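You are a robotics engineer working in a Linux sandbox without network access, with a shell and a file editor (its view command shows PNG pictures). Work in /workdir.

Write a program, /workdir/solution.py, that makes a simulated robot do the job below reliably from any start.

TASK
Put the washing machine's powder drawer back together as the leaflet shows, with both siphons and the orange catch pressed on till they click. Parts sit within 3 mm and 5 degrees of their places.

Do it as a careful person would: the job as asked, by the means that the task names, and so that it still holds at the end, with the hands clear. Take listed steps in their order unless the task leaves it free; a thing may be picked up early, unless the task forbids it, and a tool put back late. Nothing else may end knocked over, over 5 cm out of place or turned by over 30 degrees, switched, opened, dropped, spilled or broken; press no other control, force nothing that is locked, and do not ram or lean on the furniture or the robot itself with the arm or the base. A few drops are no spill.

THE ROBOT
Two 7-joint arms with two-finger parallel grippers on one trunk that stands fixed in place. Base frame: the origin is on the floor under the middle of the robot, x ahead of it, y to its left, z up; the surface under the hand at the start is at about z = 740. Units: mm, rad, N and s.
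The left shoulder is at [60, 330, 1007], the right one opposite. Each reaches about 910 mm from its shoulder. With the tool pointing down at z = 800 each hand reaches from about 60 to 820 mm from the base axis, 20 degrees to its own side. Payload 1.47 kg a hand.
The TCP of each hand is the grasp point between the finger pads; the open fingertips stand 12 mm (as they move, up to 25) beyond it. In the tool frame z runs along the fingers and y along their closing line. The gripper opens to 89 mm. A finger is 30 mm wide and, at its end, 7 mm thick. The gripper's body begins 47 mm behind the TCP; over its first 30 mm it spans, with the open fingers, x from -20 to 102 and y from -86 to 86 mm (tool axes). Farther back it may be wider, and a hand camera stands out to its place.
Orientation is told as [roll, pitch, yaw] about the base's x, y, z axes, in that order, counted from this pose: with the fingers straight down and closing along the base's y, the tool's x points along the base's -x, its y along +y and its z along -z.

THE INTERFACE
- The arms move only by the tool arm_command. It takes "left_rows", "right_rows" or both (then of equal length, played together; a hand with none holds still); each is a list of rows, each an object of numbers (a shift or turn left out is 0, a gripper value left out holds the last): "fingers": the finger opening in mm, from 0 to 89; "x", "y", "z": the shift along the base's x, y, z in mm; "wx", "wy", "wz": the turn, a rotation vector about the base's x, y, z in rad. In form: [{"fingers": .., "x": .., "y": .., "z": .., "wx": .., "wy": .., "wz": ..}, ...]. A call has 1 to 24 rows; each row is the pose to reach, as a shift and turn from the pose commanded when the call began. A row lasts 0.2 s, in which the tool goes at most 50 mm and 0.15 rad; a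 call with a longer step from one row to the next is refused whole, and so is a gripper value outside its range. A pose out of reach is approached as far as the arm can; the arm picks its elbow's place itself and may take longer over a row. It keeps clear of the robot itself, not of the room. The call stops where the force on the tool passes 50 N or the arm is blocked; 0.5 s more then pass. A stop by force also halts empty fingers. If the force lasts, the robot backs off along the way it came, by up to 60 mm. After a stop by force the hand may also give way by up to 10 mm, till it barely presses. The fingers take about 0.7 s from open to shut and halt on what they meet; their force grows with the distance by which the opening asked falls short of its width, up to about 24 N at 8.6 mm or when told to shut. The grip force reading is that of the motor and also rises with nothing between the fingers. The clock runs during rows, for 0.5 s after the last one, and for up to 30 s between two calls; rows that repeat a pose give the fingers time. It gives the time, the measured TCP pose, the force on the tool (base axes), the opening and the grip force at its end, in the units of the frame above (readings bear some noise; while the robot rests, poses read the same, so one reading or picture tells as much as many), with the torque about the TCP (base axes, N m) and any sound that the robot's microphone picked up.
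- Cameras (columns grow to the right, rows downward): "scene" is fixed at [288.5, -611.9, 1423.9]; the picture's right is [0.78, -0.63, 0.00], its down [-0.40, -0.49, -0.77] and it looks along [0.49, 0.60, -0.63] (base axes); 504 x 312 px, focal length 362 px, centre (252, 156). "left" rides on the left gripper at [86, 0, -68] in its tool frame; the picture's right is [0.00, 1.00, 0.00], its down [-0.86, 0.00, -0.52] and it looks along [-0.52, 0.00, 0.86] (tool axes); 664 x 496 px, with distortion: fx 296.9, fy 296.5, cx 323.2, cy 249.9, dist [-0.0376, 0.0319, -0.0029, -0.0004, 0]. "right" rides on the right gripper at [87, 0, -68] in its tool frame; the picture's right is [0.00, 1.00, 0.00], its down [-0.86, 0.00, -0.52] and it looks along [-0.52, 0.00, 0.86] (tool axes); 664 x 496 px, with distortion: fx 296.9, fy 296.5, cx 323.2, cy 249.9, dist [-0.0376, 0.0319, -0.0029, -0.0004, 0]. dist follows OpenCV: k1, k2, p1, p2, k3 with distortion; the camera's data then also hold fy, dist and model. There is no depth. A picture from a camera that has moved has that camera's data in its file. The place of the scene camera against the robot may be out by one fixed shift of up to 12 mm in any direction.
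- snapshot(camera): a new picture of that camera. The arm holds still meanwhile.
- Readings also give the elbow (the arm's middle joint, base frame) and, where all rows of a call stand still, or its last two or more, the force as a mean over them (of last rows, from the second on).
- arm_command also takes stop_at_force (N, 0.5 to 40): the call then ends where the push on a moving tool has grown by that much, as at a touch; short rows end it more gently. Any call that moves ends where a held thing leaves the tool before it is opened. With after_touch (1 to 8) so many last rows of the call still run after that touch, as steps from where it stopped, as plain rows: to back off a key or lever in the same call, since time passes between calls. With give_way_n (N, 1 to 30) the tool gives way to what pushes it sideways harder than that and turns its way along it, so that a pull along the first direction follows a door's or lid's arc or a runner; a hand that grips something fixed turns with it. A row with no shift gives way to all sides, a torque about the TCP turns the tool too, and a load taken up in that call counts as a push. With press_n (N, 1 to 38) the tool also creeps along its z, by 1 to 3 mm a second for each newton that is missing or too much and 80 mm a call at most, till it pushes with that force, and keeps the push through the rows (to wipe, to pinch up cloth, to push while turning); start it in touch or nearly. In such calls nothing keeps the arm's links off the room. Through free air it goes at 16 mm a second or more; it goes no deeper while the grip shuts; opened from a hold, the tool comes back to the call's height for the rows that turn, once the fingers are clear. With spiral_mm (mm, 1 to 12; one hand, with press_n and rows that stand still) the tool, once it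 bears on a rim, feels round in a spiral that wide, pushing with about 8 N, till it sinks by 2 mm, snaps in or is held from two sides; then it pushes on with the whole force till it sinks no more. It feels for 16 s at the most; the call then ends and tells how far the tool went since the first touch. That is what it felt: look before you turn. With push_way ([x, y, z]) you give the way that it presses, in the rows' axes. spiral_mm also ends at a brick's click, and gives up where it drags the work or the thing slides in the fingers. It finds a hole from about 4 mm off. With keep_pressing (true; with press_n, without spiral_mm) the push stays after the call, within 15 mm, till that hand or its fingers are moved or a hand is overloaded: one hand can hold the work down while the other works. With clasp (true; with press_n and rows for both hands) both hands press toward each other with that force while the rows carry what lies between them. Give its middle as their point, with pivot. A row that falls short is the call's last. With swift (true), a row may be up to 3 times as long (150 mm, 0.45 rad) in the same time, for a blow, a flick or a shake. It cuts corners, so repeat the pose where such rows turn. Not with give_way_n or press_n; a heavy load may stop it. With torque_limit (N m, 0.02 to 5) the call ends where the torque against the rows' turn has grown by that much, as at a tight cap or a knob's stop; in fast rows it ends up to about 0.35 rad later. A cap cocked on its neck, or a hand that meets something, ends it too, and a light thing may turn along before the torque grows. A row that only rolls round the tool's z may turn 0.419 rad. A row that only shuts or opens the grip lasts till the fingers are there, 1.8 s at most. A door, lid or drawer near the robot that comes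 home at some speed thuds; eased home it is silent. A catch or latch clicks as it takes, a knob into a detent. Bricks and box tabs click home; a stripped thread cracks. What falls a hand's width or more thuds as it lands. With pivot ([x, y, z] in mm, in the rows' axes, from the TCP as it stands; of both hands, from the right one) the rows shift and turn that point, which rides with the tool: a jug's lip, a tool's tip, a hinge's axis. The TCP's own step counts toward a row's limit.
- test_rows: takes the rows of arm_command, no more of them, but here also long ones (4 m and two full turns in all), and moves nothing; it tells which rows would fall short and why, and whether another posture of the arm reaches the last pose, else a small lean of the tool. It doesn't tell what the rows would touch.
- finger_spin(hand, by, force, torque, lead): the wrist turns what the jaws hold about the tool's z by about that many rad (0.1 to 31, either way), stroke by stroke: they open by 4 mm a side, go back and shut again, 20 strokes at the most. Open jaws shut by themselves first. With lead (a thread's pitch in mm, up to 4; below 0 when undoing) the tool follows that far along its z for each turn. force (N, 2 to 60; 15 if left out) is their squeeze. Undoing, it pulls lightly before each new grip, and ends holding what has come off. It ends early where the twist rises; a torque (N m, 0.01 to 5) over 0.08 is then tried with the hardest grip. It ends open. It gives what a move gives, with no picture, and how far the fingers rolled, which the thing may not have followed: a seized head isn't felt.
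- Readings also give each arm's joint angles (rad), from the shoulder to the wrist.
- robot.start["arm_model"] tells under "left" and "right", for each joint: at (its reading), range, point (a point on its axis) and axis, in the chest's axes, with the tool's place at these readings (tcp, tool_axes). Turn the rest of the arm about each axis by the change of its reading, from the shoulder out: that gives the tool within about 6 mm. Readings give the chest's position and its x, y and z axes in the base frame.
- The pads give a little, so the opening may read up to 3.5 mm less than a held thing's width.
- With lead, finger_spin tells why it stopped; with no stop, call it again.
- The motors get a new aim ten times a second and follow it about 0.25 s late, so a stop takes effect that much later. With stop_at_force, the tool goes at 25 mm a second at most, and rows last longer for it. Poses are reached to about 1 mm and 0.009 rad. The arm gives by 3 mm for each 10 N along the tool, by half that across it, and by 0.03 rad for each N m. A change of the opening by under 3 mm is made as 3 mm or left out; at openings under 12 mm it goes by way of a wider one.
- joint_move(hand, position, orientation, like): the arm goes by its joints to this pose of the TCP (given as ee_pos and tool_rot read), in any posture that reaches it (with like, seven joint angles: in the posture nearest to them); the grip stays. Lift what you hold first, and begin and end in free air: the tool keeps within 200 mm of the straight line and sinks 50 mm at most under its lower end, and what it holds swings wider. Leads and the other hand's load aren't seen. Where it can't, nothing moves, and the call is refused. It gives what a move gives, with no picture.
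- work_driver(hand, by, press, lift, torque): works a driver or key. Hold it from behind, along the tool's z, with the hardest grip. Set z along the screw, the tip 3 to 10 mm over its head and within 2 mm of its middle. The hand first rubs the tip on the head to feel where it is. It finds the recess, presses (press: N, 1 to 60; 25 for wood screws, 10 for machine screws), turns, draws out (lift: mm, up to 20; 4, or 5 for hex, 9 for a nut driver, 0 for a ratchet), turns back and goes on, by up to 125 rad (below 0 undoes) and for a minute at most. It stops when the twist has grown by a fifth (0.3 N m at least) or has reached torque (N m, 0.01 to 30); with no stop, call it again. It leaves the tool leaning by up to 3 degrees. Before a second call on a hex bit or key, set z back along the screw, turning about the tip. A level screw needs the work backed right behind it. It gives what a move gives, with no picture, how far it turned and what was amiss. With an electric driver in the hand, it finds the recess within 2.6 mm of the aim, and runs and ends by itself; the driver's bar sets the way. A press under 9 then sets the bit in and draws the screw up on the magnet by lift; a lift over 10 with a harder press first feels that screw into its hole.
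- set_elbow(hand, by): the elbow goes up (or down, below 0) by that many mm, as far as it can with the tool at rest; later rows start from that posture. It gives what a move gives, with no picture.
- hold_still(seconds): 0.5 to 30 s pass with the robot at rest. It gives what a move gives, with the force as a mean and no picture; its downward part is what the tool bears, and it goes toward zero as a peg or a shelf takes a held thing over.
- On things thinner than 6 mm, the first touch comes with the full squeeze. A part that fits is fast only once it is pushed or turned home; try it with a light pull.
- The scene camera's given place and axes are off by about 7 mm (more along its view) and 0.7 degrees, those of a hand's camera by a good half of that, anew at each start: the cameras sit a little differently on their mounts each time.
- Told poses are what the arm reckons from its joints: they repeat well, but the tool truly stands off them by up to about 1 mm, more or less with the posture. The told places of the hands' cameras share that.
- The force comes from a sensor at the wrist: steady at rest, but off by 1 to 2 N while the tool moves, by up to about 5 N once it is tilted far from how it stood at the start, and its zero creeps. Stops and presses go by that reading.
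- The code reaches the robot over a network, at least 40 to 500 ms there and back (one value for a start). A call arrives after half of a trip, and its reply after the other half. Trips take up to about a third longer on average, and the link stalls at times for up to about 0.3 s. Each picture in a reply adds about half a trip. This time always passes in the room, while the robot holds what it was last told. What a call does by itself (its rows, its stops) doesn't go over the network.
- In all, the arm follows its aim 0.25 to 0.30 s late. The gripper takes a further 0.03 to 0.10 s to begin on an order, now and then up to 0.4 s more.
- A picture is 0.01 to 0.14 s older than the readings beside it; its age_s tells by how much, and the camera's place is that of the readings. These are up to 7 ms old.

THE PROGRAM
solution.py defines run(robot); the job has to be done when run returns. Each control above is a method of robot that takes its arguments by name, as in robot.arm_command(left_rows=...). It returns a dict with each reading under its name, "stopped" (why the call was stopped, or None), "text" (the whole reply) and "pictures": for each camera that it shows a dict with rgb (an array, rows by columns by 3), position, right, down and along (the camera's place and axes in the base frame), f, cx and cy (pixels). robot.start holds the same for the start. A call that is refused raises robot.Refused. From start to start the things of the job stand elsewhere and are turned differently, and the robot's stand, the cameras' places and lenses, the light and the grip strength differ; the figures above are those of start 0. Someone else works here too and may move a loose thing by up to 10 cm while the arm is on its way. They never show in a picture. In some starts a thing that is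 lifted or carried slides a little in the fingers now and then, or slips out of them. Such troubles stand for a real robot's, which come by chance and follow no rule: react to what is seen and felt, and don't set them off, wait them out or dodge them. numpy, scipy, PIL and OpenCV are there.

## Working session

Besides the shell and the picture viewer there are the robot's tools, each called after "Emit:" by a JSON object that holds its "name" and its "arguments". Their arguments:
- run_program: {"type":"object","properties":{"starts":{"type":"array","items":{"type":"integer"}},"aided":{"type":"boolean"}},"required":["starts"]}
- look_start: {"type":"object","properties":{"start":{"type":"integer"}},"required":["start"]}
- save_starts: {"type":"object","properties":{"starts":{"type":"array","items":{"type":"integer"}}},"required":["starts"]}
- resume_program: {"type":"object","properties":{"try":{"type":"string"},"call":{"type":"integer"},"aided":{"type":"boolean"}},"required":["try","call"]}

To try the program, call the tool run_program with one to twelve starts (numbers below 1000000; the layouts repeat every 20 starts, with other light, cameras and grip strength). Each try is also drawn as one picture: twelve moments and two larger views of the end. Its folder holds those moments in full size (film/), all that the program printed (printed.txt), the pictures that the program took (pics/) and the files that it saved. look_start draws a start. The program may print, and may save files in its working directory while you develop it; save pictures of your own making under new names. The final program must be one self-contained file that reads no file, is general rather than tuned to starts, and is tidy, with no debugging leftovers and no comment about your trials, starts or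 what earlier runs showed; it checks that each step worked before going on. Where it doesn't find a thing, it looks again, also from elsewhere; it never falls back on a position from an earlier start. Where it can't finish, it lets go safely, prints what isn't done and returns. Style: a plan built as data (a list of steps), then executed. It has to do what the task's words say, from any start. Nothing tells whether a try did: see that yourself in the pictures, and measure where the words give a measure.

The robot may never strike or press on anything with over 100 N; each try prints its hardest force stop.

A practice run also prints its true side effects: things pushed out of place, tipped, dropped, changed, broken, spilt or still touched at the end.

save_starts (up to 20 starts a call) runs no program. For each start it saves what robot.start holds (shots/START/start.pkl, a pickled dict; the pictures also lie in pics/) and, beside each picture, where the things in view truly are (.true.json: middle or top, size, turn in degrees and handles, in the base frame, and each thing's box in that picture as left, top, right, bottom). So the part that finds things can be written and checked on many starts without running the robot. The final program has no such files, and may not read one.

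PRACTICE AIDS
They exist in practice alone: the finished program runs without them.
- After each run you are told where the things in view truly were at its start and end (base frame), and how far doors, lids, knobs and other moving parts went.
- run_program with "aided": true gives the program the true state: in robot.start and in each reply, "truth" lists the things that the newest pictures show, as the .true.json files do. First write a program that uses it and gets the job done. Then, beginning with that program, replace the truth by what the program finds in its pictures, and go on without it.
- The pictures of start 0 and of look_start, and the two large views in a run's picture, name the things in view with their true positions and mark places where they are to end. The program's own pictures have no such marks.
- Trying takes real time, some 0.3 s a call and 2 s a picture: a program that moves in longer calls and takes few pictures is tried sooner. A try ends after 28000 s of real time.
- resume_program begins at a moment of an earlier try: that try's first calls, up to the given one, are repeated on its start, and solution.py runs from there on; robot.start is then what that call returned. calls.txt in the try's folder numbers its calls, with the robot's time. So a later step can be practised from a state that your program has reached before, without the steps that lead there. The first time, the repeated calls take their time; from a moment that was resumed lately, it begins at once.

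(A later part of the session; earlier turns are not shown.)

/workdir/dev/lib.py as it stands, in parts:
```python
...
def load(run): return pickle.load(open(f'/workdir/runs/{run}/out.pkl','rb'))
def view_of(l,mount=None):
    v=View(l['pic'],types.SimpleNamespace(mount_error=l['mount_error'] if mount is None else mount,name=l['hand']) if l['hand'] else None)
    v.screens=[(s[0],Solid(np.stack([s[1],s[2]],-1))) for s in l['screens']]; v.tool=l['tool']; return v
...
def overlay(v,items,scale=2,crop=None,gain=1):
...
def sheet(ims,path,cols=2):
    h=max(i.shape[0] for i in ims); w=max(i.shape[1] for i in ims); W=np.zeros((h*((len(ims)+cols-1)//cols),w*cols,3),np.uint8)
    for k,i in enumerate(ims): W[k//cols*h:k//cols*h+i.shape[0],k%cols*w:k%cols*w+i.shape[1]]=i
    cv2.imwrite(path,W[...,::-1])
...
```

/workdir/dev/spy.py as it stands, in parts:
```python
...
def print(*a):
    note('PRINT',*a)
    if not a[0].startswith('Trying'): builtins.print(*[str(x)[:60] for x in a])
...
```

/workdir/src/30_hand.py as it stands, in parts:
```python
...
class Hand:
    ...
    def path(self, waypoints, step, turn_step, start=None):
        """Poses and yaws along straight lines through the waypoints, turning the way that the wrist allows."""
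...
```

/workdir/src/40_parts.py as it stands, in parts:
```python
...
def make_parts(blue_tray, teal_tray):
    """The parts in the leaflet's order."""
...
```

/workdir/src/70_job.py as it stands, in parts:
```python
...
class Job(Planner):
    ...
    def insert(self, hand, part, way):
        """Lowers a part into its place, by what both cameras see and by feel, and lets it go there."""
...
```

```bash
cd /workdir && cat src/60_choices.py; cat dev/spy.py dev/drop.py dev/lib.py dev/drops.sh dev/brief.sh
```

```text
# ---------------------------------------------------------------- choosing grips and where to take them

STANDOFF = 40  # how far back along the tool a hand starts to reach for a thing


@dataclass
class Way:
    """What to do with a part that is held by a grip: fit it, set it down or hand it over at a target."""
    cost: float
    grip: np.void
    action: str
    target: np.ndarray
    next_grip: np.void = None


class Planner(Workplace):
    """Chooses among the grips by reach, by room, and by how near they bring a part to its place."""

    def crowding(self, hand, tools, grips, obstacles):
        """The cost of coming to each of these poses among the obstacles; infinite where the hand doesn't fit."""
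        gap = clearance(FOREARM, hand.forearm_pose(tools), obstacles) - 10
        for back, up in ((0, 0), (15, 0), (STANDOFF, 0), (STANDOFF, 35)):
            left = np.flatnonzero(gap > 0.3)
            poses = shift(z=up) @ tools[left] @ shift(z=-back)
            gap[left] = np.minimum(gap[left], for_grips(grips[left], lambda solid, k: clearance(solid, poses[k], obstacles)))
        return np.where(gap > 0.3, 30 / (1 + gap.clip(0)), np.inf)

    def sample(self, grips):
        """The best grips and a random share of the rest."""
        return np.concatenate([grips[:1200], self.random.permutation(grips[1200:])[:2500]])

    def picks(self, hand, thing, max_lean=0.9):
        """The grips by which a hand can take a thing from where it is."""
        grips = self.sample(with_cost(thing.grips, hand.strain(thing.T @ thing.grips["G"], max_lean)))
        for failure in thing.failures:
            grips["cost"] += 40 * (norm((grips["G"] - failure["G"]) * (25, 25, 25, 1), axis=(1, 2)) < 15)
        return with_cost(grips, self.crowding(hand, thing.T @ grips["G"], grips, self.obstacles(thing)))

    def placings(self, hand, part, grips, action, targets, extra=0.0, max_lean=1.15):
        """The ways to bring a part to one of the targets, each with its extra cost; the best first."""
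        upright = (targets[:, 2, :3] @ grips["G"][:, :3, 2].T).min(0, initial=1) < -np.cos(max_lean)
        grips = grips[upright][:100000 // max(len(targets), 100)]
        tools = targets @ grips["G"][:, None]
        cost = grips["cost"][:, None] + extra + hand.strain(tools, max_lean)
        i, j = cheapest(np.where(hand.solid.hull.lowest(tools) > TABLE_Z - 70, cost, np.inf), 2500)
        cost = cost[i, j] + self.crowding(hand, tools[i, j], grips[i], self.obstacles(part))
        return [Way(cost[k], grips[i[k]], action, targets[j[k]]) for k in cheapest(cost)[0]]

    def fittings(self, hand, part, grips):
        return self.placings(hand, part, grips, "insert", self.goal(part) @ part.twins, max_lean=0.55)

    def spots(self, part):
        """A few free places on the table and the trays, with the cost of each."""
        spots = np.array(list(product(np.arange(360, 800, 20), np.arange(-560, 561, 20), [TABLE_Z])))
        for tray in self.trays:
            spots[tray.covers(spots), 2] = TRAY_Z
        round_about = spots[:, None] + 60 * heading(turns(6))
        spots = spots[(spots[:, 2] == TRAY_Z) | self.on_wood(round_about.reshape(-1, 3)).reshape(-1, 6).all(1)]
        edges = [apply(thing.T, thing.shape.points) for thing in (*self.things, *self.bystanders)
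                 if not thing.lost and thing is not part]
        free = cKDTree(np.vstack(edges)[:, :2]).query(spots[:, :2])[0] - part.shape.radius
        cost = np.where(free > 10, (55 - free).clip(0) + 0.06 * norm(spots - part.centre, axis=1), np.inf)
        cost += 0.1 * (norm(spots - self.drawer.centre, axis=1) - 200).clip(0)
        chosen = []
        for k in cheapest(cost)[0]:
            if len(chosen) < 6 and all(norm(spots[k] - spots[other]) > 75 for other in chosen):
                chosen.append(k)
        return spots[chosen], cost[chosen]

    def restings(self, hand, part, grips, tipped):
        """The ways to leave a part standing or, if tipped, on a side, so that it can be taken anew."""
        spots, costs = self.spots(part)
        targets = np.reshape([pose(spot * (1, 1, 0)) @ spin(turns(12))[:, None] @ part.rests(spot[2], tipped)
                              for spot in spots], (-1, 4, 4))
        extra = np.repeat(costs, len(targets) // max(len(spots), 1)) + (250 if tipped else 60)
        return self.placings(hand, part, grips, "set_down", targets, extra)

    def handovers(self, giver, part, grips):
        """The ways to pass a part to the other hand, by a grip with which that one can fit it."""
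        taker, grips = self.other(giver), grips[:400]
        seconds = self.sample(with_cost(part.grips, 40 * lean_of(part.grips["G"] @ DOWN)))
        best = {way.grip["G"].tobytes(): way for way in reversed(self.fittings(taker, part, seconds))}
        seconds = np.array([way.grip for way in best.values()], GRIP)
        angle = np.arccos((grips["G"][:, :3, 2] @ seconds["G"][:, :3, 2].T).clip(-1, 1))
        cost = grips["cost"][:, None] + [way.cost for way in best.values()] + 25 * np.abs(angle - 1.6)
        i, j = cheapest(np.where((angle > 0.9) & (angle < 2.2), cost, np.inf), 6000)
        firsts, seconds, gap = grips[i], seconds[j], np.inf
        for back in (0, 20):
            between = inv(firsts["G"]) @ seconds["G"] @ shift(z=-back)
            gap = np.minimum(gap, for_grips(firsts, lambda first, k: for_grips(
                seconds[k], lambda second, m: first.gaps(second, between[k][m]))))
        cost = np.where(gap > 4, cost[i, j] + 100 / gap.clip(1), np.inf)
        k, = cheapest(cost, 300)
        firsts, seconds, cost = firsts[k], seconds[k], cost[k]

        spots, costs = self.spots(part)
        spots, costs = np.vstack([spots, self.drawer.centre + (0, 0, 10)]), np.append(costs, 70)
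        a, b = firsts["G"][:, :3, 2], seconds["G"][:, :3, 2]
        across = heading(-giver.side * np.pi / 2 + np.linspace(-0.8, 0.8, 5))
        meetings = pose(spots + (0, 0, 75 + part.shape.radius))[:, None] @ facing(np.array([0, 0, -1.0]), across)
        targets = meetings.reshape(-1, 4, 4) @ inv(facing(a + b, a - b, part.shape.middle))[:, None]
        giving, taking = targets @ firsts["G"][:, None], targets @ seconds["G"][:, None]
        cost = cost[:, None] + costs.repeat(5) + (giver.strain(giving, 1.15) + taker.strain(taking, 1.15)) / 2
        i, j = cheapest(cost, 300)
        obstacles = self.obstacles(part)
        cost = (cost[i, j] + self.crowding(giver, giving[i, j], firsts[i], obstacles)
                + self.crowding(taker, taking[i, j], seconds[i], obstacles))
        return [Way(cost[k] + 40, firsts[i[k]], "hand_over", targets[i[k], j[k]], seconds[i[k]]) for k in cheapest(cost)[0]]

    def ways(self, hand, part, grips):
        """The ways to go on with a part, by the most direct means that these grips allow."""
        means = [self.fittings, *[partial(self.restings, tipped=False)] * part.stands, self.handovers,
                 partial(self.restings, tipped=True)]
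        return next(filter(None, (means(hand, part, grips) for means in means)), []) if len(grips) else []

    def berth(self):
        """A pose for the drawer on bare table between the trays, its rail toward the teal one, that both hands reach."""
        blue, teal = (tray.centre for tray in self.trays)
        middle, side = (blue + teal) / 2, np.sign(teal[1] - blue[1])
        x, y = np.array(list(product(np.arange(400, 700, 10), middle[1] + np.arange(-60, 61, 10)))).T
        berths, outline = shift(x, y, TABLE_Z) @ spin(side * np.pi / 2), Solid([(-125, 146, -75, 75, 0, 70)])
        gap = np.min([solid.gaps(outline, inv(T) @ berths) for T, solid in self.obstacles(self.drawer)], 0)
        corners = apply(berths, outline.bounds * (1.1, 1.4, 0))
        cost = 0.15 * np.hypot(x - middle[0] + 100, y - middle[1]) + (45 - gap).clip(0)
        cost += 200 * (1 - self.on_wood(corners.reshape(-1, 3)).reshape(len(x), -1).mean(1))
        for hand, end in product(self.hands, (-112, 136)):
            short = 45 - hand.spare_reach(berths @ shift(end, 0, 110) @ DOWN)
            cost += short.clip(0) * (0.7 if hand.side * side * end > 0 else 0.15)
        return berths[np.argmin(np.where(gap > 6, cost, np.inf))]

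    def slides(self, berth):
        """The ways to slide the drawer toward its berth, as (hand, grip, the drawer's poses); the best first."""
        drawer, options, t = self.drawer, [], np.linspace(0, 1, 17)
        obstacles = self.obstacles(drawer)
        way, turn = (berth - drawer.T)[:3, 3] * (1, 1, 0), wrap(yaw_of(berth) - yaw_of(drawer.T))
        early, late = (2 * t).clip(0, 1), (2 * t - 1).clip(0, 1)
        picks = {hand: self.picks(hand, drawer, 0.3)[:600] for hand in self.hands}
        for share, (going, turning) in product((1, 0.5, 0), ((t, t), (early, late), (late, early))):
            poses = pose(drawer.T[:3, 3] + going[:, None] * way) @ spin(yaw_of(drawer.T) + share * turn * turning)
            gap = np.min([solid.gaps(drawer.shape.hull, inv(T) @ poses) for T, solid in obstacles], 0)
            detour = 150 * (1 - share) + 30 * (np.minimum(gap[0], 10) - gap).clip(0).max()
            for hand, grips in picks.items():
                tools = poses @ grips["G"][:, None]
                cost = grips["cost"] + hand.strain(tools).max(1) + detour
                cost[np.abs(np.diff(hand.wrist_roll(tools))).max(1) > 2] = np.inf
                cost += self.crowding(hand, tools[:, -1], grips, obstacles)
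                options += [(cost[k], hand, grips[k], poses) for k in cheapest(cost, 2)[0]]
        return [option[1:] for option in sorted(options, key=lambda option: option[0])]




# ================================================================ DEV ONLY
import pickle, time, traceback, builtins
LOG=[]; LF=open('log.txt','w'); DEPTH=[0]; S=type('S',(),dict(job=None,robot=None,truth={}))
def note(*a): builtins.print('  '*DEPTH[0]+' '.join(str(x) for x in a),file=LF,flush=True)
def print(*a):
    note('PRINT',*a)
    if not a[0].startswith('Trying'): builtins.print(*[str(x)[:60] for x in a])
def fmt(T): return f"{T[:3,3].round(1)} {np.degrees(turn_of(T)).round(1)}"
class Spy:
    def __init__(s,r): s.r=r; s.start=r.start; s.Refused=r.Refused; s.n=0; s.last=r.start; s.t=0
    def __getattr__(s,k):
        def f(**kw):
            if s.n>1600: raise KeyError('too long')
            s.n+=1; was=s.last; s.last=r=getattr(s.r,k)(**kw); s.t=r.get('t',s.t)
            for t in r.get('truth') or []: S.truth[t['name']]=t
            for x in r['text'].split('\n'):
                if x.startswith('heard') or 'stopped' in x and 'as was asked' not in x or 'out of reach' in x or 'short' in x or 'spiral_mm' in kw and not x.startswith(('left_','right_','chest','t:','left joints','right joints')): note('!!',s.n,x[:170])
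            if k=='joint_move' and s.n>20: note('!! unfold',kw['hand'],np.round(was[kw['hand']+'_joint angles'],1),np.round(r[kw['hand']+'_joint angles'],1))
            return r
        return f
def name_of(x):
    if isinstance(x,(Thing,Hand)): return x.name
    if isinstance(x,Way): return f"<{x.action} {x.cost:.0f} {name_of(x.grip)} at {x.target[:3,3].round()}"+(f" next {name_of(x.next_grip)}" if x.next_grip is not None else '')+">"
    if isinstance(x,np.void): return f"grip(w{x['width']:.0f}/{x['opening']:.0f} tip{apply(x['G'],(0,0,tip_depth(x['width']))).round()} z{x['G'][:3,2].round(2)} c{x['cost']:.0f})"
    if isinstance(x,(int,float,bool,np.bool_)): return str(x)
    if isinstance(x,Sighting): return f"{x.score:.2f}/{x.count}"
    return '.'
def where(t):
    if t.T is None: return '-'
    r=S.truth.get({'blue tray':'blue parts tray','teal tray':'teal parts tray','tub':'small washing tub','leaflet':'drawer leaflet'}.get(t.name,t.name)); s=f"{t.centre.round().astype(int)} lean {np.degrees(lean_of(t.T)):.0f} yaw {np.degrees(yaw_of(t.T)):.0f}"
    return s+(f" | err {(t.centre-r['centre']).round().astype(int)} {r['tilt']} {r['yaw']:.0f}" if r else '')
def trace(cls,name,after=None,before=True):
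    old=getattr(cls,name)
    def new(self,*a,**k):
        if before: note(f"{name}({', '.join(name_of(x) for x in a)}) #{S.robot.n}")
        DEPTH[0]+=before
        try: r=old(self,*a,**k)
        finally: DEPTH[0]-=before
        if after: after(self,r,*a)
        return r
    setattr(cls,name,new)
for n in 'survey stage install examine put_aside set_down hand_over insert press take withdraw inspect nudge'.split():
    if hasattr(Job,n): trace(Job,n)
trace(Job,'calibrate',lambda s,r,h:note('  mount',fmt(h.mount_error),'drawer',fmt(s.drawer.T)),False)
def quiet(r,t):
    if not r or 'update' not in [f.name for f in traceback.extract_stack()]: return False
    q=S.truth.get(t.name); return q is None or norm((t.centre-q['centre'])[:2])<3
trace(Job,'accept',lambda s,r,t,g,*a:quiet(r,t) or note('accept' if r else 'REJECT',t.name,name_of(g),where(t)),False)
trace(Job,'berth',lambda s,r:note('berth',fmt(r)),False)
trace(Job,'in_place',lambda s,r,p:norm(p.centre-apply(s.goal(p),p.shape.middle))<25 and note('in_place',r,fmt(shift(*-p.shape.middle)@inv(s.goal(p))@p.T@pose(p.shape.middle))),False)
trace(Job,'lower',lambda s,r,h,p,t:note('lower',r,fmt(inv(s.goal(p))@p.T)),False)
trace(Job,'route',lambda s,r,h,*a:r is None and note('NO ROUTE',h.name,fmt(a[-1]@DOWN)),False)
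def _fd(old):
    def new(s,v,k):
        T=s.drawer.T; r=old(s,v,k); note('drawer by',v.hand.name,name_of(r),fmt(inv(T)@r.T)); return r
    return new
Job.follow_drawer=_fd(Job.follow_drawer)
def _rg(old):
    def new(s,h,vs):
        G=h.grip['G'].copy(); S.fits=[]; r=old(s,h,vs); F=shift(z=tip_depth(h.opening)-6); note('regauge',r,S.fits,fmt(inv(F)@inv(h.grip['G'])@G@F)); return r
    return new
Job.regauge=_rg(Job.regauge); S.fits=[]
_fit=fit
def fit(*a,**k):
    r=_fit(*a,**k); S.fits.append(name_of(r)); return r
def _look(s,v,h):
    LOG.append(dict(tag=' '.join(f.name for f in traceback.extract_stack() if f.name not in('new','<module>'))[-70:],hand=h.name,pic=S.robot.last['pictures'][h.name],tool=h.T.copy(),mount_error=h.mount_error.copy(),screens=[(T,x.lo,x.hi) for T,x in v.screens],truth=S.robot.last.get('truth'),
        things={t.name:t.T for t in [s.drawer,*s.trays,*s.parts,*s.bystanders]},lost=[t.name for t in s.things if t.lost],fitted=[p.name for p in s.parts if p.fitted],call=S.robot.n))
trace(Job,'look',_look,False)
_run=run
def run(robot):
    np.set_printoptions(suppress=True,linewidth=200); S.robot=Spy(robot)
    try: _run(S.robot)
    except Exception as e: note(traceback.format_exc()); builtins.print('CRASH',repr(e)[:100])
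    try:
        S.robot.n=0; S.robot.snapshot(camera='scene'); q=S.truth.get('powder drawer')
        if q:
            D=shift(*q['centre'][:2],740)@spin(np.radians(q['yaw']))@shift(-4.15)
            note('FINAL',*[f"{p.name[-6:]}:{(apply(inv(D),S.truth[p.name]['centre'])-p.place-p.shape.middle).round().astype(int)}t{S.truth[p.name]['tilt']}" for p in make_parts(None,None) if p.name in S.truth])
    finally: note('END t',S.robot.t,'cpu',time.process_time(),'pics',len(LOG)); pickle.dump(LOG,open('out.pkl','wb'))


# ================================================================ DEV ONLY: drops on purpose, to practise recovery
DROPPED={}; CHANCE=0.6
_command=Hand.command
def command(self,rows,**o):
    if not hasattr(S,'rng'): S.rng=np.random.default_rng(int(S.robot.start['pictures']['scene']['rgb'].sum()))
    p=self.load; names=[f.name for f in traceback.extract_stack()]
    if isinstance(p,Part) and 'travel' in names and 'insert' in names and 'gauge' not in names and len(rows)>6 and p.name not in DROPPED:
        far=[k for k,r in enumerate(rows[:-1]) if np.hypot(r['x'],r['y'])>15]
        if far and S.rng.random()<CHANCE:
            DROPPED[p.name]=1; k=int(S.rng.choice(far)); rows=[dict(r) for r in rows[:k+3]]; rows[max(k-1,0)]['fingers']=min(self.opening+12,89)
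            note('DROP',p.name,'row',k); _command(self,rows,**o); r=_command(self,[{'fingers':0.}]); r['text']+=' the held thing left the tool'; r['stopped']='dropped'; return r
    return _command(self,rows,**o)
Hand.command=command
_carry_out=carry_out
def carry_out(job,step):
    if step.name.startswith('fit'):
        step.attempts=5; S.robot.n0=S.robot.n
        if not _carry_out(job,step):
            print('FAILED',step.name)
            try: job.withdraw()
            except Trouble: pass
        return True
    return _carry_out(job,step)
import pickle,sys,numpy as np,cv2,types,time,glob,json
src=''.join(open(f).read() for f in sorted(glob.glob('/workdir/src/[1-7]*.py')))
exec(src)
np.set_printoptions(suppress=True,precision=2,linewidth=160)
def fmt(T): return f"{T[:3,3].round(2)} {np.degrees(turn_of(T)).round(2)}"
def load(run): return pickle.load(open(f'/workdir/runs/{run}/out.pkl','rb'))
def view_of(l,mount=None):
    v=View(l['pic'],types.SimpleNamespace(mount_error=l['mount_error'] if mount is None else mount,name=l['hand']) if l['hand'] else None)
    v.screens=[(s[0],Solid(np.stack([s[1],s[2]],-1))) for s in l['screens']]; v.tool=l['tool']; return v
def truth_of(l,name):
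    r=next((t for t in l['truth'] if t['name']==name),None)
    if r is None: return None
    T=shift(*r['centre'][:2],r['foot_top_z'][0])@spin(np.radians(r['yaw']))
    return T@shift(-4.15) if name=='powder drawer' else T
def overlay(v,items,scale=2,crop=None,gain=1):
    im=cv2.resize(np.clip(v.image*float(gain),0,255).astype(np.uint8),None,fx=scale,fy=scale,interpolation=cv2.INTER_CUBIC); allp=[]
    for shape,T,col,screens in items:
        uv=(v.outline(shape,T,screens)[0]+.5)*scale-.5; allp.append(uv)
        for p in uv: cv2.circle(im,(int(p[0]*16),int(p[1]*16)),10,col,-1,cv2.LINE_AA,4)
    if crop=='auto':
        P=np.vstack(allp); a=np.maximum(P.min(0)-20,0).astype(int); b=(P.max(0)+20).astype(int); im=im[a[1]:b[1],a[0]:b[0]]
    elif crop: im=im[crop[1]*scale:crop[3]*scale,crop[0]*scale:crop[2]*scale]
    return im
def sheet(ims,path,cols=2):
    h=max(i.shape[0] for i in ims); w=max(i.shape[1] for i in ims); W=np.zeros((h*((len(ims)+cols-1)//cols),w*cols,3),np.uint8)
    for k,i in enumerate(ims): W[k//cols*h:k//cols*h+i.shape[0],k%cols*w:k%cols*w+i.shape[1]]=i
    cv2.imwrite(path,W[...,::-1])
def zoom(v,c,r,n=300,items=(),gamma=.7):
    C=apply(inv(v.camera),[c]); u=v.pixels(C)[0]; s=r*v.focal/C[0,2]; k=n/(2*s)
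    im=cv2.warpAffine(v.image,np.array([[k,0,n/2-k*u[0]],[0,k,n/2-k*u[1]]]),(n,n),flags=cv2.INTER_CUBIC).clip(0,255); im=(255*(im/255.)**gamma).astype(np.uint8)
    for shape,T,col in items:
        for p in (v.outline(shape,T)[0]-u)*k+n/2: cv2.circle(im,(int(p[0]*16),int(p[1]*16)),10,col,-1,cv2.LINE_AA,4)
    return im
OLD=['010_start2','010_start3','010_start4','011_start20','011_start21','011_start25','011_start26','011_start27','011_start28','011_start29','011_start30']
#!/bin/bash
cd /workdir/runs; for r in "$@"; do echo == $r; awk '/DROP|slipped/{w=1} w&&/^ *accept/{print; w=0} /FAILED|FINAL|END|hand_over|set_down|nudge|Error|force/{print} /PRINT Try/&&!/slipped/{print}' $r/log.txt | sed 's/^ *//; s/PRINT Trying to //; s/accept/landed/; s/grip(\([^ ]*\) tip[^z]*z/(\1 z/g' | cut -c1-${W:-135} | uniq -c | sed 's/^ *1 //' | head -${N:-40}; done
#!/bin/bash
# the notable lines of run logs
for d in "$@"; do echo "== $d"; grep -E 'PRINT|FINAL|END|NO ROUTE|REJECT|!!|hand_over|set_down|put_aside|Error|File|accept (leaflet|tub)|lower False|regauge False|in_place False' /workdir/runs/$d/log.txt | grep -v -E 'heard: snap|first touch|it sank and' | sed 's/^ *//; s/Trying to //' | cut -c1-${W:-170} | uniq -c | sed 's/^ *1 //' | (head -${N:-22}; echo ...; tail -3); done
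```

```bash
cd /workdir && cat src/70_job.py
```

```text
# ---------------------------------------------------------------- doing the job


class Job(Planner):
    """The steps of the job. Each one checks its own work and raises Trouble where it has to be begun again."""

    berthed = None  # where the drawer was put

    def catch_up(self):
        """Finds whatever has been moved, and brings the drawer back within reach."""
        if any(thing.lost for thing in (self.drawer, *self.trays)):
            self.survey()
        if self.berthed is not None and self.drawer.apart(self.drawer.T, self.berthed) > 35:
            self.stage()

    def take(self, hand, thing, grip, slack=1.0):
        """Reaches for a thing, looks that it is still there, and grips it. Returns whether there was a way."""
        def tool(back):
            return hand.raised(thing.T @ grip["G"] @ shift(z=-back), 0)

        if not self.travel(hand, tool(STANDOFF), fingers=grip["opening"]):
            return False
        view, known = self.look(hand), self.known(thing)
        slacks = slack * np.array((1, 1, 0.7, 0.003, 0.003, 0.01))
        sighting = fit(thing.shape, thing.T, [view], slacks, known)
        if sighting.count > 80 and sighting.score < 0.4:
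            thing.lost = not self.holder(thing)
            raise Trouble(f"the {thing.name} has moved")
        views = [view for view in thing.views if view.hand is hand]
        if views:
            sighting = fit(thing.shape, thing.T, [*views, view], slacks, known, search=False)
        thing.T = sighting.T if self.holder(thing) else self.settled(thing, sighting.T)
        thing.views = []
        thing.failures.append(grip)
        if hand.move(tool(STANDOFF - 2), tool(0), step=4, rest=1, stop_at_force=6) and norm(hand.T - tool(0)) > 2.5:
            hand.move(tool(STANDOFF))
            thing.vague = True
            raise Trouble(f"the {hand.name} hand met something on its way to the {thing.name}")
        hand.close_on(thing, grip)
        return True

    def stage(self):
        """Slides the drawer to where both hands reach all of it."""
        berth = self.berth()
        for _ in range(4):
            if self.drawer.apart(self.drawer.T, berth) < 15:
                self.berthed = berth
                return
            for hand, grip, poses in self.slides(berth):
                if not hand.load:
                    self.make_way(hand)
                    if self.take(hand, self.drawer, grip, slack=7):
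                        try:
                            hand.go(*(hand.T @ inv(poses[0] @ grip["G"]) @ poses[1:] @ grip["G"]), step=14, rest=1)
                        finally:
                            hand.let_go()
                        self.drawer.failures.clear()
                        break
        raise Trouble("the drawer cannot be brought within reach")

    # ---- bringing a part to its place

    def install(self, part):
        for _ in range(8):
            if self.holder(part):
                self.deliver(self.holder(part), part)
            elif not self.locate(part):
                raise Trouble(f"the {part.name} is not to be seen")
            elif not self.in_place(part):
                self.pick_up(part)
            elif part.clicks and not part.clicked:
                self.press(part)
            else:
                part.fitted = True
                self.drawer.take_in(part)
                return
        raise Trouble(f"the {part.name} does not go into its place")

    def in_place(self, part):
        """Whether it sits in its place or, where it has yet to click, just over it."""
        off, turn = self.misfit(part)
        if part.clicks:
            return norm(off) < (8 if part.clicked else 5) and turn < 0.2
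        return norm(off) < 2.7 and turn < 0.075

    def misfit(self, part):
        """How far a part's middle is from its place, and by what angle it is turned from it."""
        M = inv(self.goal(part)) @ part.T
        turn = lean_of(M) if part.symmetry > 2 else norm(turn_of(M @ part.twins), axis=1).min()
        return apply(M, part.shape.middle) - part.shape.middle, turn

    def pick_up(self, part):
        for other in self.things:
            if other.lost and not other.sought:
                self.locate(other, areas=2)
        options = [(way, hand) for hand in self.hands for way in self.ways(hand, part, self.picks(hand, part))[:60:10]]
        for way, hand in sorted(options, key=lambda option: option[0].cost):
            self.make_way(hand)
            if self.take(hand, part, way.grip):
                part.clicked = False
                if hand.move(hand.raised(hand.T, hand.T[2, 3] + 25), step=4, stop_at_force=12):
                    hand.let_go()
                    part.vague = True
                    raise Trouble(f"the {part.name} is stuck")
                part.failures.pop()
                return
        part.vague = True
        raise Trouble(f"neither hand can take the {part.name}")

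    def deliver(self, hand, part):
        """Takes a held part as near to its place as its grip allows."""
        for way in self.ways(hand, part, np.array([hand.grip]))[:40:4]:
            self.make_way(hand)
            if getattr(self, way.action)(hand, part, way):
                return
        self.put_aside(hand)

    def put_aside(self, hand):
        """Sets the load down on a free place, just as it is held."""
        part = hand.load
        self.make_way(hand)
        for spot in self.spots(part)[0]:
            lowest = min(part.shape.lowest(part.T), hand.solid.lowest(hand.T))
            target = pose(spot - (*part.centre[:2], lowest)) @ part.T
            if hand.spare_reach(target @ hand.grip["G"]) > 5 and self.set_down(hand, part, Way(0, hand.grip, "", target)):
                return
        self.lower_and_let_go(hand, hand.T[2, 3] - TABLE_Z)

    def set_down(self, hand, part, way):
        if not self.travel(hand, shift(z=14) @ way.target @ hand.grip["G"]):
            return False
        self.lower_and_let_go(hand, 22)
        return True

    def lower_and_let_go(self, hand, depth):
        part = hand.load
        hand.move(shift(z=-depth) @ hand.T, step=2, stop_at_force=3)
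        hand.let_go()
        part.vague = True

    def regauge(self, hand, views):
        """Measures how the held part sits in the fingers, where it may have slid or swung."""
        part, pads = hand.load, hand.T @ shift(z=tip_depth(hand.opening) - 6)
        straight, swung = (fit(part.shape, part.T, views, slack, self.known(part), pads)
                           for slack in ((2.5, 0.7, 2.5, 0.003, 0.003, 0.003), (4, 0.7, 4, 0.02, 0.12, 0.02)))
        sighting = swung if swung.score > straight.score + 0.03 else straight
        if sighting.score < LIKELY:
            sighting = max(sighting, fit(part.shape, part.T, views, (8, 1, 8, 0.03, 0.35, 0.03), self.known(part), pads),
                           key=evidence)
        if sighting.score > 0.35:
            hand.grip["G"] = inv(sighting.T) @ hand.T
            hand.arrive(hand.T, hand.yaw)
        return sighting.score > 0.35

    def hand_over(self, giver, part, way):
        taker = self.other(giver)
        if not self.travel(giver, way.target @ giver.grip["G"]):
            return False
        part.views = self.look_closely(taker, part, 2)
        self.regauge(giver, part.views)
        if part.apart(part.T, way.target) > 8:
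            return True
        if not self.take(taker, part, way.next_grip):
            return False
        part.failures.pop()
        giver.let_go()
        self.park(giver)
        return True

    def insert(self, hand, part, way):
        """Lowers a part into its place, by what both cameras see and by feel, and lets it go there."""
        twin = inv(self.goal(part)) @ way.target

        def tool(height, along=0.0, aside=0.0):
            return self.goal(part) @ shift(along, aside, height) @ twin @ hand.grip["G"]

        entry = part.entry - part.place[2]
        hover = max(part.entry, 50) + 12 - part.place[2]
        side = np.sign(apply(inv(self.drawer.T), part.centre)[1])
        beside = tool(hover, aside=side * 100 - part.place[1])
        if not self.travel(hand, *[beside] * int(hand.spare_reach(beside) > 10), tool(hover)):
            return False
        for _ in range(3):
            self.gauge(hand)
            if not np.isfinite(self.crowding(hand, tool(0)[None], np.array([hand.grip]), self.obstacles(part))[0]):
                break
            hand.go(tool(entry + 4, part.lead), step=6, rest=1)
            self.follow_drawer(self.look(hand), 0.7)
            snaps = hand.snaps
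            if self.lower(hand, part, tool):
                part.clicked = hand.snaps > snaps
                hand.let_go()
                part.T = self.goal(part)
                return True
            hand.go(hand.raised(hand.T, tool(hover)[2, 3]), tool(hover), step=6, rest=1)
        self.put_aside(hand)
        return True

    def follow_drawer(self, view, slack):
        drawer = self.drawer
        sighting = fit(drawer.shape, drawer.T, [view], slack * np.array((1, 1, 0.5, 0.002, 0.002, 0.007)), self.known(drawer))
        if sighting.score > 0.4:
            drawer.T = drawer.levelled(sighting.T)
        return sighting

    def gauge(self, hand):
        """Measures the drawer and the held part with the other hand's camera, from the side, and with this one's."""
        watcher, drawer = self.other(hand), self.drawer
        stances = product((285, 340), (1.05, 0.8), (0.35, -0.2))
        poses = (watcher.aimed(hand.load.centre, far, -watcher.side * (np.pi / 2 - off), slant) for far, slant, off in stances)
        for T in poses:
            if norm(T - watcher.T) < 12 or (np.isfinite(watcher.strain(T)) and self.room(watcher, T[None], 89)[0] > 15
                                            and self.travel(watcher, T, fingers=89)):
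                break
        side_view = self.look(watcher)
        sighting = self.follow_drawer(side_view, 4)
        if sighting.score < LIKELY:
            drawer.lost = True
            raise Trouble("the drawer has been moved")
        own_view = self.look(hand)
        self.follow_drawer(own_view, 1.2)
        side_view.told = drawer.T @ inv(sighting.T) @ side_view.told
        self.regauge(hand, [side_view, own_view])

    def lower(self, hand, part, tool):
        """Goes down gently; where the part meets a rim, feels round for the way in. Returns whether it is down."""
        def height():
            return (inv(self.goal(part)) @ part.T)[2, 3]

        entry = part.entry - part.place[2]
        for to, along, step in ((entry + 2, part.lead, 2), (entry - 9, part.lead, 1.5), (entry - 13, 0, 1.5), (4, 0, 4), (-5, 0, 1)):
            if -5 <= to < height() and hand.move(tool(to, along), step=step, stop_at_force=5):
                break
        for _ in range(2):
            if height() > 4.5:
                hand.move(hand.T, rest=2, press_n=10, spiral_mm=4, push_way=[0, 0, -1])
                if height() <= 4.5:
                    self.regauge(hand, [self.look(hand)])
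        return height() <= 4.5

    def press(self, part):
        """Presses a part home with the shut fingertips, and listens for its click."""
        hand, top = self.call(part.centre), self.goal(part) @ shift(z=part.shape.bounds[:, 2].max())
        tools = top @ spin(turns(8)) @ shift(z=tip_depth(0)) @ DOWN
        grips = np.zeros(len(tools), GRIP)
        k = np.argmin(hand.strain(tools) + self.crowding(hand, shift(z=1) @ tools, grips, self.obstacles(part)))
        if not self.travel(hand, shift(z=16) @ tools[k], fingers=0):
            raise Trouble(f"the {part.name} cannot be reached")
        snaps = hand.snaps
        hand.move(shift(z=-3) @ tools[k], step=2, stop_at_force=4)
        hand.move(hand.T, rest=8, press_n=34, push_way=[0, 0, -1])
        part.clicked = hand.snaps > snaps
        hand.go(shift(z=35) @ tools[k], step=8)

    # ---- the end

    def withdraw(self):
        for hand in self.hands:
            if hand.load:
                self.put_aside(hand)
        for hand in self.hands:
            self.park(hand)


# ---------------------------------------------------------------- the plan


@dataclass
class Step:
    name: str
    action: callable
    attempts: int = 4


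def make_plan(job):
    return [
        Step("find the drawer and the trays", job.catch_up),
        Step("bring the drawer within reach", job.stage, 6),
        *(Step(f"calibrate the {hand.name} camera", partial(job.calibrate, hand)) for hand in job.hands),
        *(Step(f"find the parts on the {tray.name}", partial(job.take_stock, tray)) for tray in job.trays),
        *(Step(f"fit the {part.name}", partial(job.install, part), 10) for part in job.parts),
        Step("take the hands clear", job.withdraw),
    ]


def carry_out(job, step):
    for attempt in range(step.attempts):
        try:
            if attempt:
                job.catch_up()
            step.action()
            return True
        except (Trouble, job.robot.Refused) as trouble:
            print(f"Trying to {step.name}: {trouble}")
    return False


def run(robot):
    job = Job(robot)
    plan = make_plan(job)
    for number, step in enumerate(plan):
        if not carry_out(job, step):
            carry_out(job, plan[-1])
            print("Not done:", "; ".join(step.name for step in plan[number:]))
            return
    print("The drawer is back together.")
```

```bash
cd /workdir && head -70 runs/019_start46/log.txt | cut -c1-190; ls runs/019_start46
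```

```text
survey() #0
  accept powder drawer 0.63/2358 [555 -85 769] lean 0 yaw -157 | err [-2 -2  0] 0 -157
  accept blue tray 0.64/1710 [614 224 749] lean 0 yaw -91 | err [-2  3  0] 0 -91
  accept teal tray 0.60/313 [ 594 -395  746] lean 0 yaw 0 | err [-1 -5  0] 0 -90
  accept leaflet 0.61/324 [ 877 -122  872] lean 27 yaw -91 | err [-10   4  -1] 0 -91
  accept tub 0.51/584 [ 882 -511  785] lean 0 yaw 90
stage() #18
  berth [490.  -65.1 740. ] [  0.   0. -90.]
  take(right, powder drawer, grip(w2/36 tip[ 15. -64.  33.] z[ 0.  0. -1.] c25)) #19
accept powder drawer 0.61/5229 [491 -64 763] lean 0 yaw -90 | err [ 0  0 -6] 0 -91
  mount [ 2.3 -6.1 11.1] [-0.2  0.1 -0.4] drawer [491.  -60.  734.4] [ -0.   -0.  -90.2]
REJECT powder drawer 0.54/5225 [491 -64 763] lean 0 yaw -90 | err [ 0  0 -6] 0 -91
PRINT Trying to calibrate the right camera: the drawer is not where it was put
survey() #51
  !! unfold left [ 0.3 -0.2 -0.2  1.9 -0.   1.5  0.2] [ 0.5 -0.3 -0.1  2.  -0.2  1.1  0.5]
  !! unfold right [ 0.4  0.5 -0.   1.   0.2  1.9  0.8] [ 0.5 -0.4 -0.3  2.1 -0.2  1.1  0.3]
  accept powder drawer 0.65/2227 [494 -65 769] lean 0 yaw -90 | err [ 3 -1  0] 0 -91
accept powder drawer 0.61/5223 [491 -64 769] lean 0 yaw -90 | err [0 0 0] 0 -91
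  mount [ 1.3  3.6 -4.9] [-0.1  0.6 -0.4] drawer [491.  -59.7 740.2] [  0.   -0.  -90.5]
REJECT blue tray 0.38/1740 [614 224 749] lean 0 yaw -91 | err [-2  3  0] 0 -91
PRINT Trying to find the parts on the blue tray: the blue tray has been moved
survey() #91
  !! unfold left [ 0.6  0.3 -0.2  1.3 -0.2  1.6 -1.5] [ 0.5 -0.4 -0.2  2.1 -0.2  1.1  0.4]
  !! unfold right [-0.2 -0.2 -0.   1.8 -0.   1.5 -0.3] [ 0.6 -0.3 -0.2  2.1 -0.2  1.1  0.5]
  accept blue tray 0.64/1708 [618 221 749] lean 0 yaw -91 | err [2 0 0] 0 -91
REJECT blue tray 0.37/1719 [618 221 749] lean 0 yaw -91 | err [2 0 0] 0 -91
PRINT Trying to find the parts on the blue tray: the blue tray has been moved
survey() #117
  !! unfold left [ 0.4  0.1 -0.5  1.6  0.3  1.4  1.8] [ 0.5 -0.2 -0.1  1.9 -0.1  1.1  0.4]
  !! unfold right [ 0.5 -0.2 -0.7  1.8 -0.1  1.5 -0.2] [ 0.3 -0.3 -0.1  2.  -0.1  1.1  0.2]
  accept blue tray 0.64/1714 [617 221 749] lean 0 yaw -91 | err [1 0 0] 0 -91
REJECT blue tray 0.35/1711 [617 221 749] lean 0 yaw -91 | err [1 0 0] 0 -91
PRINT Trying to find the parts on the blue tray: the blue tray has been moved
survey() #143
  !! unfold left [ 0.4  0.1 -0.5  1.6  0.3  1.4  1.8] [ 0.5 -0.6 -0.1  2.3 -0.2  1.2  0.4]
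  !! unfold right [ 0.2 -0.2 -0.4  1.8 -0.1  1.5 -0.2] [ 0.7 -0.5 -0.2  2.2 -0.2  1.2  0.6]
  accept blue tray 0.62/1514 [617 222 749] lean 0 yaw -91 | err [1 1 0] 0 -91
accept blue tray 0.41/1719 [613 225 749] lean 0 yaw -91 | err [-3  4  0] 0 -91
accept liquid gate 0.73/591 [662 290 770] lean 0 yaw -91 | err [-1  0 -5] 0 -91
accept softener siphon 0.71/325 [660 150 757] lean 0 yaw 175 | err [ 0  0 -6] 0 -91
accept bleach siphon 0.69/325 [562 281 757] lean 0 yaw -125 | err [-1 -1 -6] 0 -91
accept release catch 0.76/285 [527 207 745] lean 0 yaw 14 | err [-1 -2 -6] 0 15
accept lane divider 0.79/522 [660 220 770] lean 0 yaw -91 | err [-1  0 -5] 0 -91
accept blue tray 0.41/1531 [613 223 749] lean 0 yaw -91 | err [-3  2  0] 0 -91
accept teal tray 0.44/1812 [ 595 -390  746] lean 0 yaw -180 | err [0 0 0] 0 -90
accept dosing insert 0.61/1052 [ 540 -345  775] lean 0 yaw 90 | err [ 0  0 -1] 0 -90
accept softener lid 0.63/1202 [ 645 -355  756] lean 0 yaw 90 | err [0 0 0] 0 -90
accept drawer front 0.74/1048 [ 595 -455  779] lean 0 yaw -90 | err [ 0  0 -1] 0 -90
accept teal tray 0.66/1443 [ 595 -390  746] lean 0 yaw -90 | err [0 0 0] 0 -90
install(lane divider) #177
  examine(lane divider) #177
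    accept lane divider 0.71/355 [660 220 770] lean 0 yaw -91 | err [-1  0 -5] 0 -91
  take(left, lane divider, grip(w4/20 tip[ 0.  0. 27.] z[ 0. -0. -1.] c17)) #182
  insert(left, lane divider, <insert 22 grip(w4/20 tip[ 0.  0. 27.] z[ 0. -0. -1.] c17) at [523. -55. 744.]>) #187
    DROP lane divider row 7
PRINT Trying to fit the lane divider: the lane divider slipped out of the left hand
install(lane divider) #190
  accept lane divider 0.46/605 [443 -60 808] lean 146 yaw 1 | err [-154   15   66] 90 -88
  examine(lane divider) #198
    REJECT lane divider 0.44/672 [443 -60 808] lean 146 yaw 1 | err [-154   15   66] 90 -88
  accept lane divider 0.51/539 [545  12 773] lean 170 yaw -1 | err [-52  87  31] 90 -88
  examine(lane divider) #212
    accept lane divider 0.55/601 [504   3 787] lean 164 yaw -179 | err [-93  78  45] 90 -88
  take(left, lane divider, grip(w59/75 tip[13.  0. 10.] z[0.71 0.   0.71] c49)) #220
PRINT Trying to fit the lane divider: the left hand missed the lane divider
install(lane divider) #227
  accept lane divider 0.48/568 [538  -8 813] lean 27 yaw -2 | err [-59  67  71] 90 -88
  examine(lane divider) #236
    REJECT lane divider 0.44/608 [538  -8 813] lean 27 yaw -2 | err [-59  67  71] 90 -88
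  accept lane divider 0.49/582 [482 -77 783] lean 83 yaw -175 | err [-115   -2   41] 90 -88
calls.txt
film
film.png
log.txt
out.pkl
pics
printed.txt
solution.py
```

```bash
cd /workdir && grep -v -E 'drawer by|regauge True|first touch' runs/019_start45/log.txt | sed 's/^ *//; s/Trying to //' | cut -c1-175 | tail -n +20 | head -150
```

```text
accept blue tray 0.64/1535 [615 370 749] lean 0 yaw -90 | err [0 0 0] 0 -90
accept teal tray 0.46/1881 [ 599 -246  746] lean 0 yaw 5 | err [0 0 0] 0 -85
accept dosing insert 0.73/1062 [ 541 -205  775] lean 0 yaw -85 | err [ 0  1 -1] 0 -85
REJECT softener lid 0.57/1281 -
accept drawer front 0.71/1220 [ 604 -311  779] lean 0 yaw -85 | err [ 0  0 -1] 0 -85
accept teal tray 0.63/1366 [ 599 -246  746] lean 0 yaw -175 | err [0 0 0] 0 -85
install(lane divider) #68
examine(lane divider) #68
accept lane divider 0.72/424 [660 370 775] lean 0 yaw 90 | err [0 0 0] 0 -90
accept softener lid 0.71/1016 [ 646 -208  756] lean 0 yaw -86 | err [ 0 -1  0] 0 -85
examine(softener lid) #81
accept softener lid 0.69/1051 [ 646 -207  756] lean 0 yaw -86 | err [0 0 0] 0 -85
take(left, lane divider, grip(w4/20 tip[ 0.  0. 27.] z[ 0. -0. -1.] c15)) #90
insert(left, lane divider, <insert 19 grip(w4/20 tip[ 0.  0. 27.] z[ 0. -0. -1.] c15) at [536.  70. 744.]>) #95
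lower True [0.3 0.7 1. ] [   0.1    0.6 -179.9]
examine(lane divider) #110
accept lane divider 0.75/343 [537  69 776] lean 0 yaw -90 | err [ 0 -1  1] 0 -90
in_place True [0.2 0.5 1.4] [ 0.   0.  -0.1]
install(liquid gate) #116
examine(liquid gate) #116
accept liquid gate 0.66/352 [660 440 775] lean 0 yaw 90 | err [0 0 0] 0 -90
take(left, liquid gate, grip(w4/20 tip[ 0.  0. 27.] z[ 0. -0. -1.] c16)) #120
insert(left, liquid gate, <insert 20 grip(w4/20 tip[ 0.  0. 27.] z[ 0. -0. -1.] c16) at [473.  94. 744.]>) #125
lower True [-0.4  1.   0.3] [  -0.4   -0.1 -179.6]
examine(liquid gate) #140
accept liquid gate 0.62/335 [474  94 776] lean 0 yaw -90 | err [ 0 -1  1] 0 -90
in_place True [0.1 0.6 0.5] [-0.  -0.   0.4]
install(softener siphon) #147
examine(softener siphon) #147
accept softener siphon 0.70/238 [660 299 763] lean 0 yaw 69 | err [ 0 -1  0] 0 -90
take(left, softener siphon, grip(w21/29 tip[-0.  0. 21.] z[ 0. -0. -1.] c20)) #151
insert(left, softener siphon, <insert 27 grip(w21/29 tip[-0.  0. 21.] z[ 0. -0. -1.] c20) at [536.  24. 748.]>) #156
lower True [-0.2  1.2  1.1] [ -0.3  -0.1 165.2]
examine(softener siphon) #171
accept softener siphon 0.67/279 [538  23 769] lean 0 yaw -90 | err [ 0 -1  1] 0 -84
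in_place True [-0.2 -0.2  1.4] [0.  0.  0.3]
press(softener siphon) #178
!! 181 heard: snap
examine(softener siphon) #182
accept softener siphon 0.62/272 [539  23 767] lean 0 yaw -90 | err [ 0 -1  0] 0 -84
in_place True [-0.2 -0.1 -0.1] [0.  0.  0.1]
install(bleach siphon) #188
examine(bleach siphon) #188
accept bleach siphon 0.71/236 [560 429 763] lean 0 yaw -5 | err [ 0 -1  0] 0 -90
take(left, bleach siphon, grip(w21/37 tip[ 0.  0. 21.] z[-0. -0. -1.] c19)) #192
insert(left, bleach siphon, <insert 23 grip(w21/37 tip[ 0.  0. 21.] z[-0. -0. -1.] c19) at [539. 123. 748.]>) #197
DROP bleach siphon row 6
PRINT fit the bleach siphon: the bleach siphon slipped out of the left hand
install(bleach siphon) #199
accept bleach siphon 0.67/347 [570 423 755] lean 89 yaw 173 | err [ 0 -1  0] 90 -18
examine(bleach siphon) #206
accept bleach siphon 0.58/362 [570 423 755] lean 92 yaw 13 | err [ 0 -1  0] 90 -18
take(left, bleach siphon, grip(w21/37 tip[ 1.  1. 20.] z[-0.43 -0.75 -0.5 ] c69)) #212
set_down(left, bleach siphon, <set_down 205 grip(w21/37 tip[ 1.  1. 20.] z[-0.43 -0.75 -0.5 ] c69) at [420. 280. 740.]>) #218
!! 224 left hand out of reach, approached as far as the arm can: row 5 (row 5: joint 4 at its end (1 is at the shoulder); short by 9.0 mm and 0.0 rad)
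examine(bleach siphon) #224
!! 225 left hand would fall short: row 1, 2 (row 1: the arm would meet the robot's body; short by 54.0 mm and 0.0 rad; another posture of the arm reaches the last pose)
NO ROUTE left [ 470.   421.6 1020. ] [  0.  -0. 180.]
!! 226 left hand out of reach, approached as far as the arm can: row 1 (row 1: the arm would meet the robot's body; short by 39.0 mm and 0.0 rad)
PRINT fit the bleach siphon: it found no way there; nothing moved
install(bleach siphon) #227
examine(bleach siphon) #227
!! 228 left hand would fall short: row 1, 2 (row 1: the arm would meet the robot's body; short by 54.0 mm and 0.0 rad; another posture of the arm reaches the last pose)
NO ROUTE left [ 470.   421.6 1020. ] [  0.  -0. 180.]
!! 229 left hand out of reach, approached as far as the arm can: row 1 (row 1: the arm would meet the robot's body; short by 39.0 mm and 0.0 rad)
!! unfold left [ 1.3 -0.4 -1.3  3.2 -2.9  1.   2.7] [-0.2 -0.2 -0.   2.1 -0.   1.2 -0.2]
accept bleach siphon 0.82/389 [422 281 759] lean 180 yaw 167 | err [0 0 0] 180 150
PRINT fit the bleach siphon: neither hand can take the bleach siphon
install(bleach siphon) #237
examine(bleach siphon) #237
accept bleach siphon 0.83/387 [422 281 759] lean 180 yaw -82 | err [0 0 0] 180 150
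PRINT fit the bleach siphon: neither hand can take the bleach siphon
install(bleach siphon) #244
examine(bleach siphon) #244
accept bleach siphon 0.85/388 [422 281 759] lean 180 yaw -166 | err [0 0 0] 180 150
PRINT fit the bleach siphon: neither hand can take the bleach siphon
PRINT FAILED fit the bleach siphon
withdraw() #251
install(dosing insert) #252
examine(dosing insert) #252
accept dosing insert 0.75/720 [ 541 -206  775] lean 0 yaw -85 | err [ 0  0 -1] 0 -85
take(right, dosing insert, grip(w4/20 tip[ 0. -0. 46.] z[ 0. -0. -1.] c17)) #256
insert(right, dosing insert, <insert 21 grip(w4/20 tip[ 0. -0. 46.] z[ 0. -0. -1.] c17) at [475. -31. 744.]>) #261
DROP dosing insert row 9
PRINT fit the dosing insert: the dosing insert slipped out of the right hand
install(dosing insert) #263
accept dosing insert 0.65/1004 [ 570 -142  782] lean 12 yaw -88 | err [0 0 1] 12 -87
examine(dosing insert) #270
accept dosing insert 0.71/1091 [ 570 -142  782] lean 12 yaw 93 | err [0 0 1] 12 -87
take(right, dosing insert, grip(w4/20 tip[ 0. -0. 46.] z[ 0. -0. -1.] c24)) #276
insert(right, dosing insert, <insert 28 grip(w4/20 tip[ 0. -0. 46.] z[ 0. -0. -1.] c24) at [475. -30. 744.]>) #281
!! 291 stopped in row 3 (right hand): it sank and bears again, or is held from two sides; the commanded pose is now the measured one
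!! 292 stopped in row 3 (right hand): it sank and bears again, or is held from two sides; the commanded pose is now the measured one
lower True [-1.2  2.5  1.1] [   0.1   -0.3 -179.5]
examine(dosing insert) #295
accept dosing insert 0.77/545 [476 -29 777] lean 0 yaw -89 | err [0 0 1] 0 -89
in_place True [-1.3  1.   0.5] [-0.  0.  0.]
install(softener lid) #302
examine(softener lid) #302
accept softener lid 0.71/741 [ 646 -207  756] lean 0 yaw -85 | err [0 0 0] 0 -85
take(right, softener lid, grip(w29/45 tip[ 0.  0. 15.] z[ 0.  0. -1.] c28)) #307
insert(right, softener lid, <insert 35 grip(w29/45 tip[ 0.  0. 15.] z[ 0.  0. -1.] c28) at [539.  -3. 783.]>) #312
lower True [0.3 0.8 0.5] [0.2 0.  0.1]
examine(softener lid) #324
accept softener lid 0.70/746 [540  -2 796] lean 0 yaw -89 | err [0 0 1] 0 -89
in_place True [-0.3  0.6  1.3] [-0.  -0.  -0.1]
install(release catch) #330
examine(release catch) #330
accept release catch 0.83/218 [562 384 751] lean 0 yaw -18 | err [ 0 -1  0] 0 -19
take(left, release catch, grip(w20/36 tip[ 0. -0.  4.] z[ 0. -0. -1.] c27)) #335
insert(left, release catch, <insert 34 grip(w20/36 tip[ 0. -0.  4.] z[ 0. -0. -1.] c27) at [505. 176. 790.]>) #340
DROP release catch row 11
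PRINT fit the release catch: the release catch slipped out of the left hand
install(release catch) #342
accept release catch 0.76/330 [587 276 751] lean 0 yaw 132 | err [0 0 0] 0 -48
examine(release catch) #350
accept release catch 0.78/352 [587 276 751] lean 0 yaw -48 | err [0 0 0] 0 -48
take(left, release catch, grip(w20/28 tip[0. 9. 4.] z[ 0. -0. -1.] c35)) #357
insert(left, release catch, <insert 41 grip(w20/28 tip[0. 9. 4.] z[ 0. -0. -1.] c35) at [505. 176. 790.]>) #363
lower True [-0.3  1.2  2.1] [ 0.1 -0.1  0. ]
examine(release catch) #374
accept release catch 0.79/262 [505 176 798] lean 0 yaw -90 | err [0 0 0] 0 -89
in_place True [ 0.2 -0.3  1.3] [ 0.  0. -0.]
press(release catch) #380
!! 383 heard: snap
examine(release catch) #384
accept release catch 0.71/245 [503 175 797] lean 0 yaw -88 | err [ 0 -1  0] 0 -88
in_place True [ 0.2 -0.   0.1] [-0.  -0.  -0.3]
install(drawer front) #388
examine(drawer front) #388
accept drawer front 0.79/671 [ 604 -311  779] lean 0 yaw -85 | err [ 0  0 -1] 0 -85
take(right, drawer front, grip(w12/28 tip[ 4.  0. 58.] z[ 0. -0. -1.] c20)) #393
insert(right, drawer front, <insert 25 grip(w12/28 tip[ 4.  0. 58.] z[ 0. -0. -1.] c20) at [511. -72. 742.]>) #398
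DROP drawer front row 5
PRINT fit the drawer front: the drawer front slipped out of the right hand
install(drawer front) #400
accept drawer front 0.66/753 [ 604 -236  754] lean 90 yaw -91 | err [ 0 -1  0] 90 124
examine(drawer front) #407
accept drawer front 0.61/835 [ 604 -235  754] lean 90 yaw -91 | err [0 0 0] 90 124
take(right, drawer front, grip(w69/85 tip[-3. 18. 36.] z[-1.  0.  0.] c24)) #413
PRINT fit the drawer front: the right hand missed the drawer front
install(drawer front) #418
accept drawer front 0.64/752 [ 605 -235  754] lean 90 yaw -91 | err [ 0 -1  0] 90 88
examine(drawer front) #426
accept drawer front 0.63/765 [ 605 -234  757] lean 96 yaw -91 | err [0 0 3] 90 88
take(right, drawer front, grip(w69/85 tip[-3.  0. 36.] z[-1.  0.  0.] c24)) #432
PRINT fit the drawer front: the right hand missed the drawer front
install(drawer front) #437
accept drawer front 0.65/752 [ 605 -235  754] lean 90 yaw -91 | err [ 0 -1  0] 90 88
examine(drawer front) #445
```

```bash
cd /workdir && sed -n '410,420p' runs/019_start45/calls.txt | cut -c1-260; grep -n -i "left the tool\|slid\|width" runs/019_start45/printed.txt | head; python - <<'E'
import sys; sys.path.insert(0,'dev')
from lib import *
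L=load('019_start45')
ims=[]
for l in L:
    if 410<l['call']<425:
        print(l['call'],l['tag'][-40:],l['hand'])
        v=view_of(l); P=make_parts(None,None)[-1]
        ims.append(overlay(v,[(P.shape,l['things']['drawer front'],(255,0,0),())],scale=1))
sheet(ims[:6],'/tmp/a.png',3)
print([t for t in L[-1]['truth'] if t['name']=='drawer front'])
E
```

```text
410 1178.5 s snapshot
411 1183.1 s arm_command
412 1183.7 s snapshot
413 1196.6 s arm_command
414 1197.2 s snapshot
415 1201.0 s arm_command
416 1203.1 s arm_command
417 1204.6 s arm_command
418 1206.2 s arm_command
419 1208.5 s arm_command
420 1209.0 s snapshot
411 ocate examine look_closely look_at _look right
413 ocate examine look_closely look_at _look right
415 out carry_out install pick_up take _look right
421 t carry_out install locate look_at _look right
423 t carry_out install locate look_at _look right
[{'name': 'drawer front', 'centre': [605.0, -233.0, 754.0], 'size': [20.0, 170.0, 72.0], 'yaw': 88.0, 'tilt': 90, 'foot_top_z': [744.0, 764.0]}]
```

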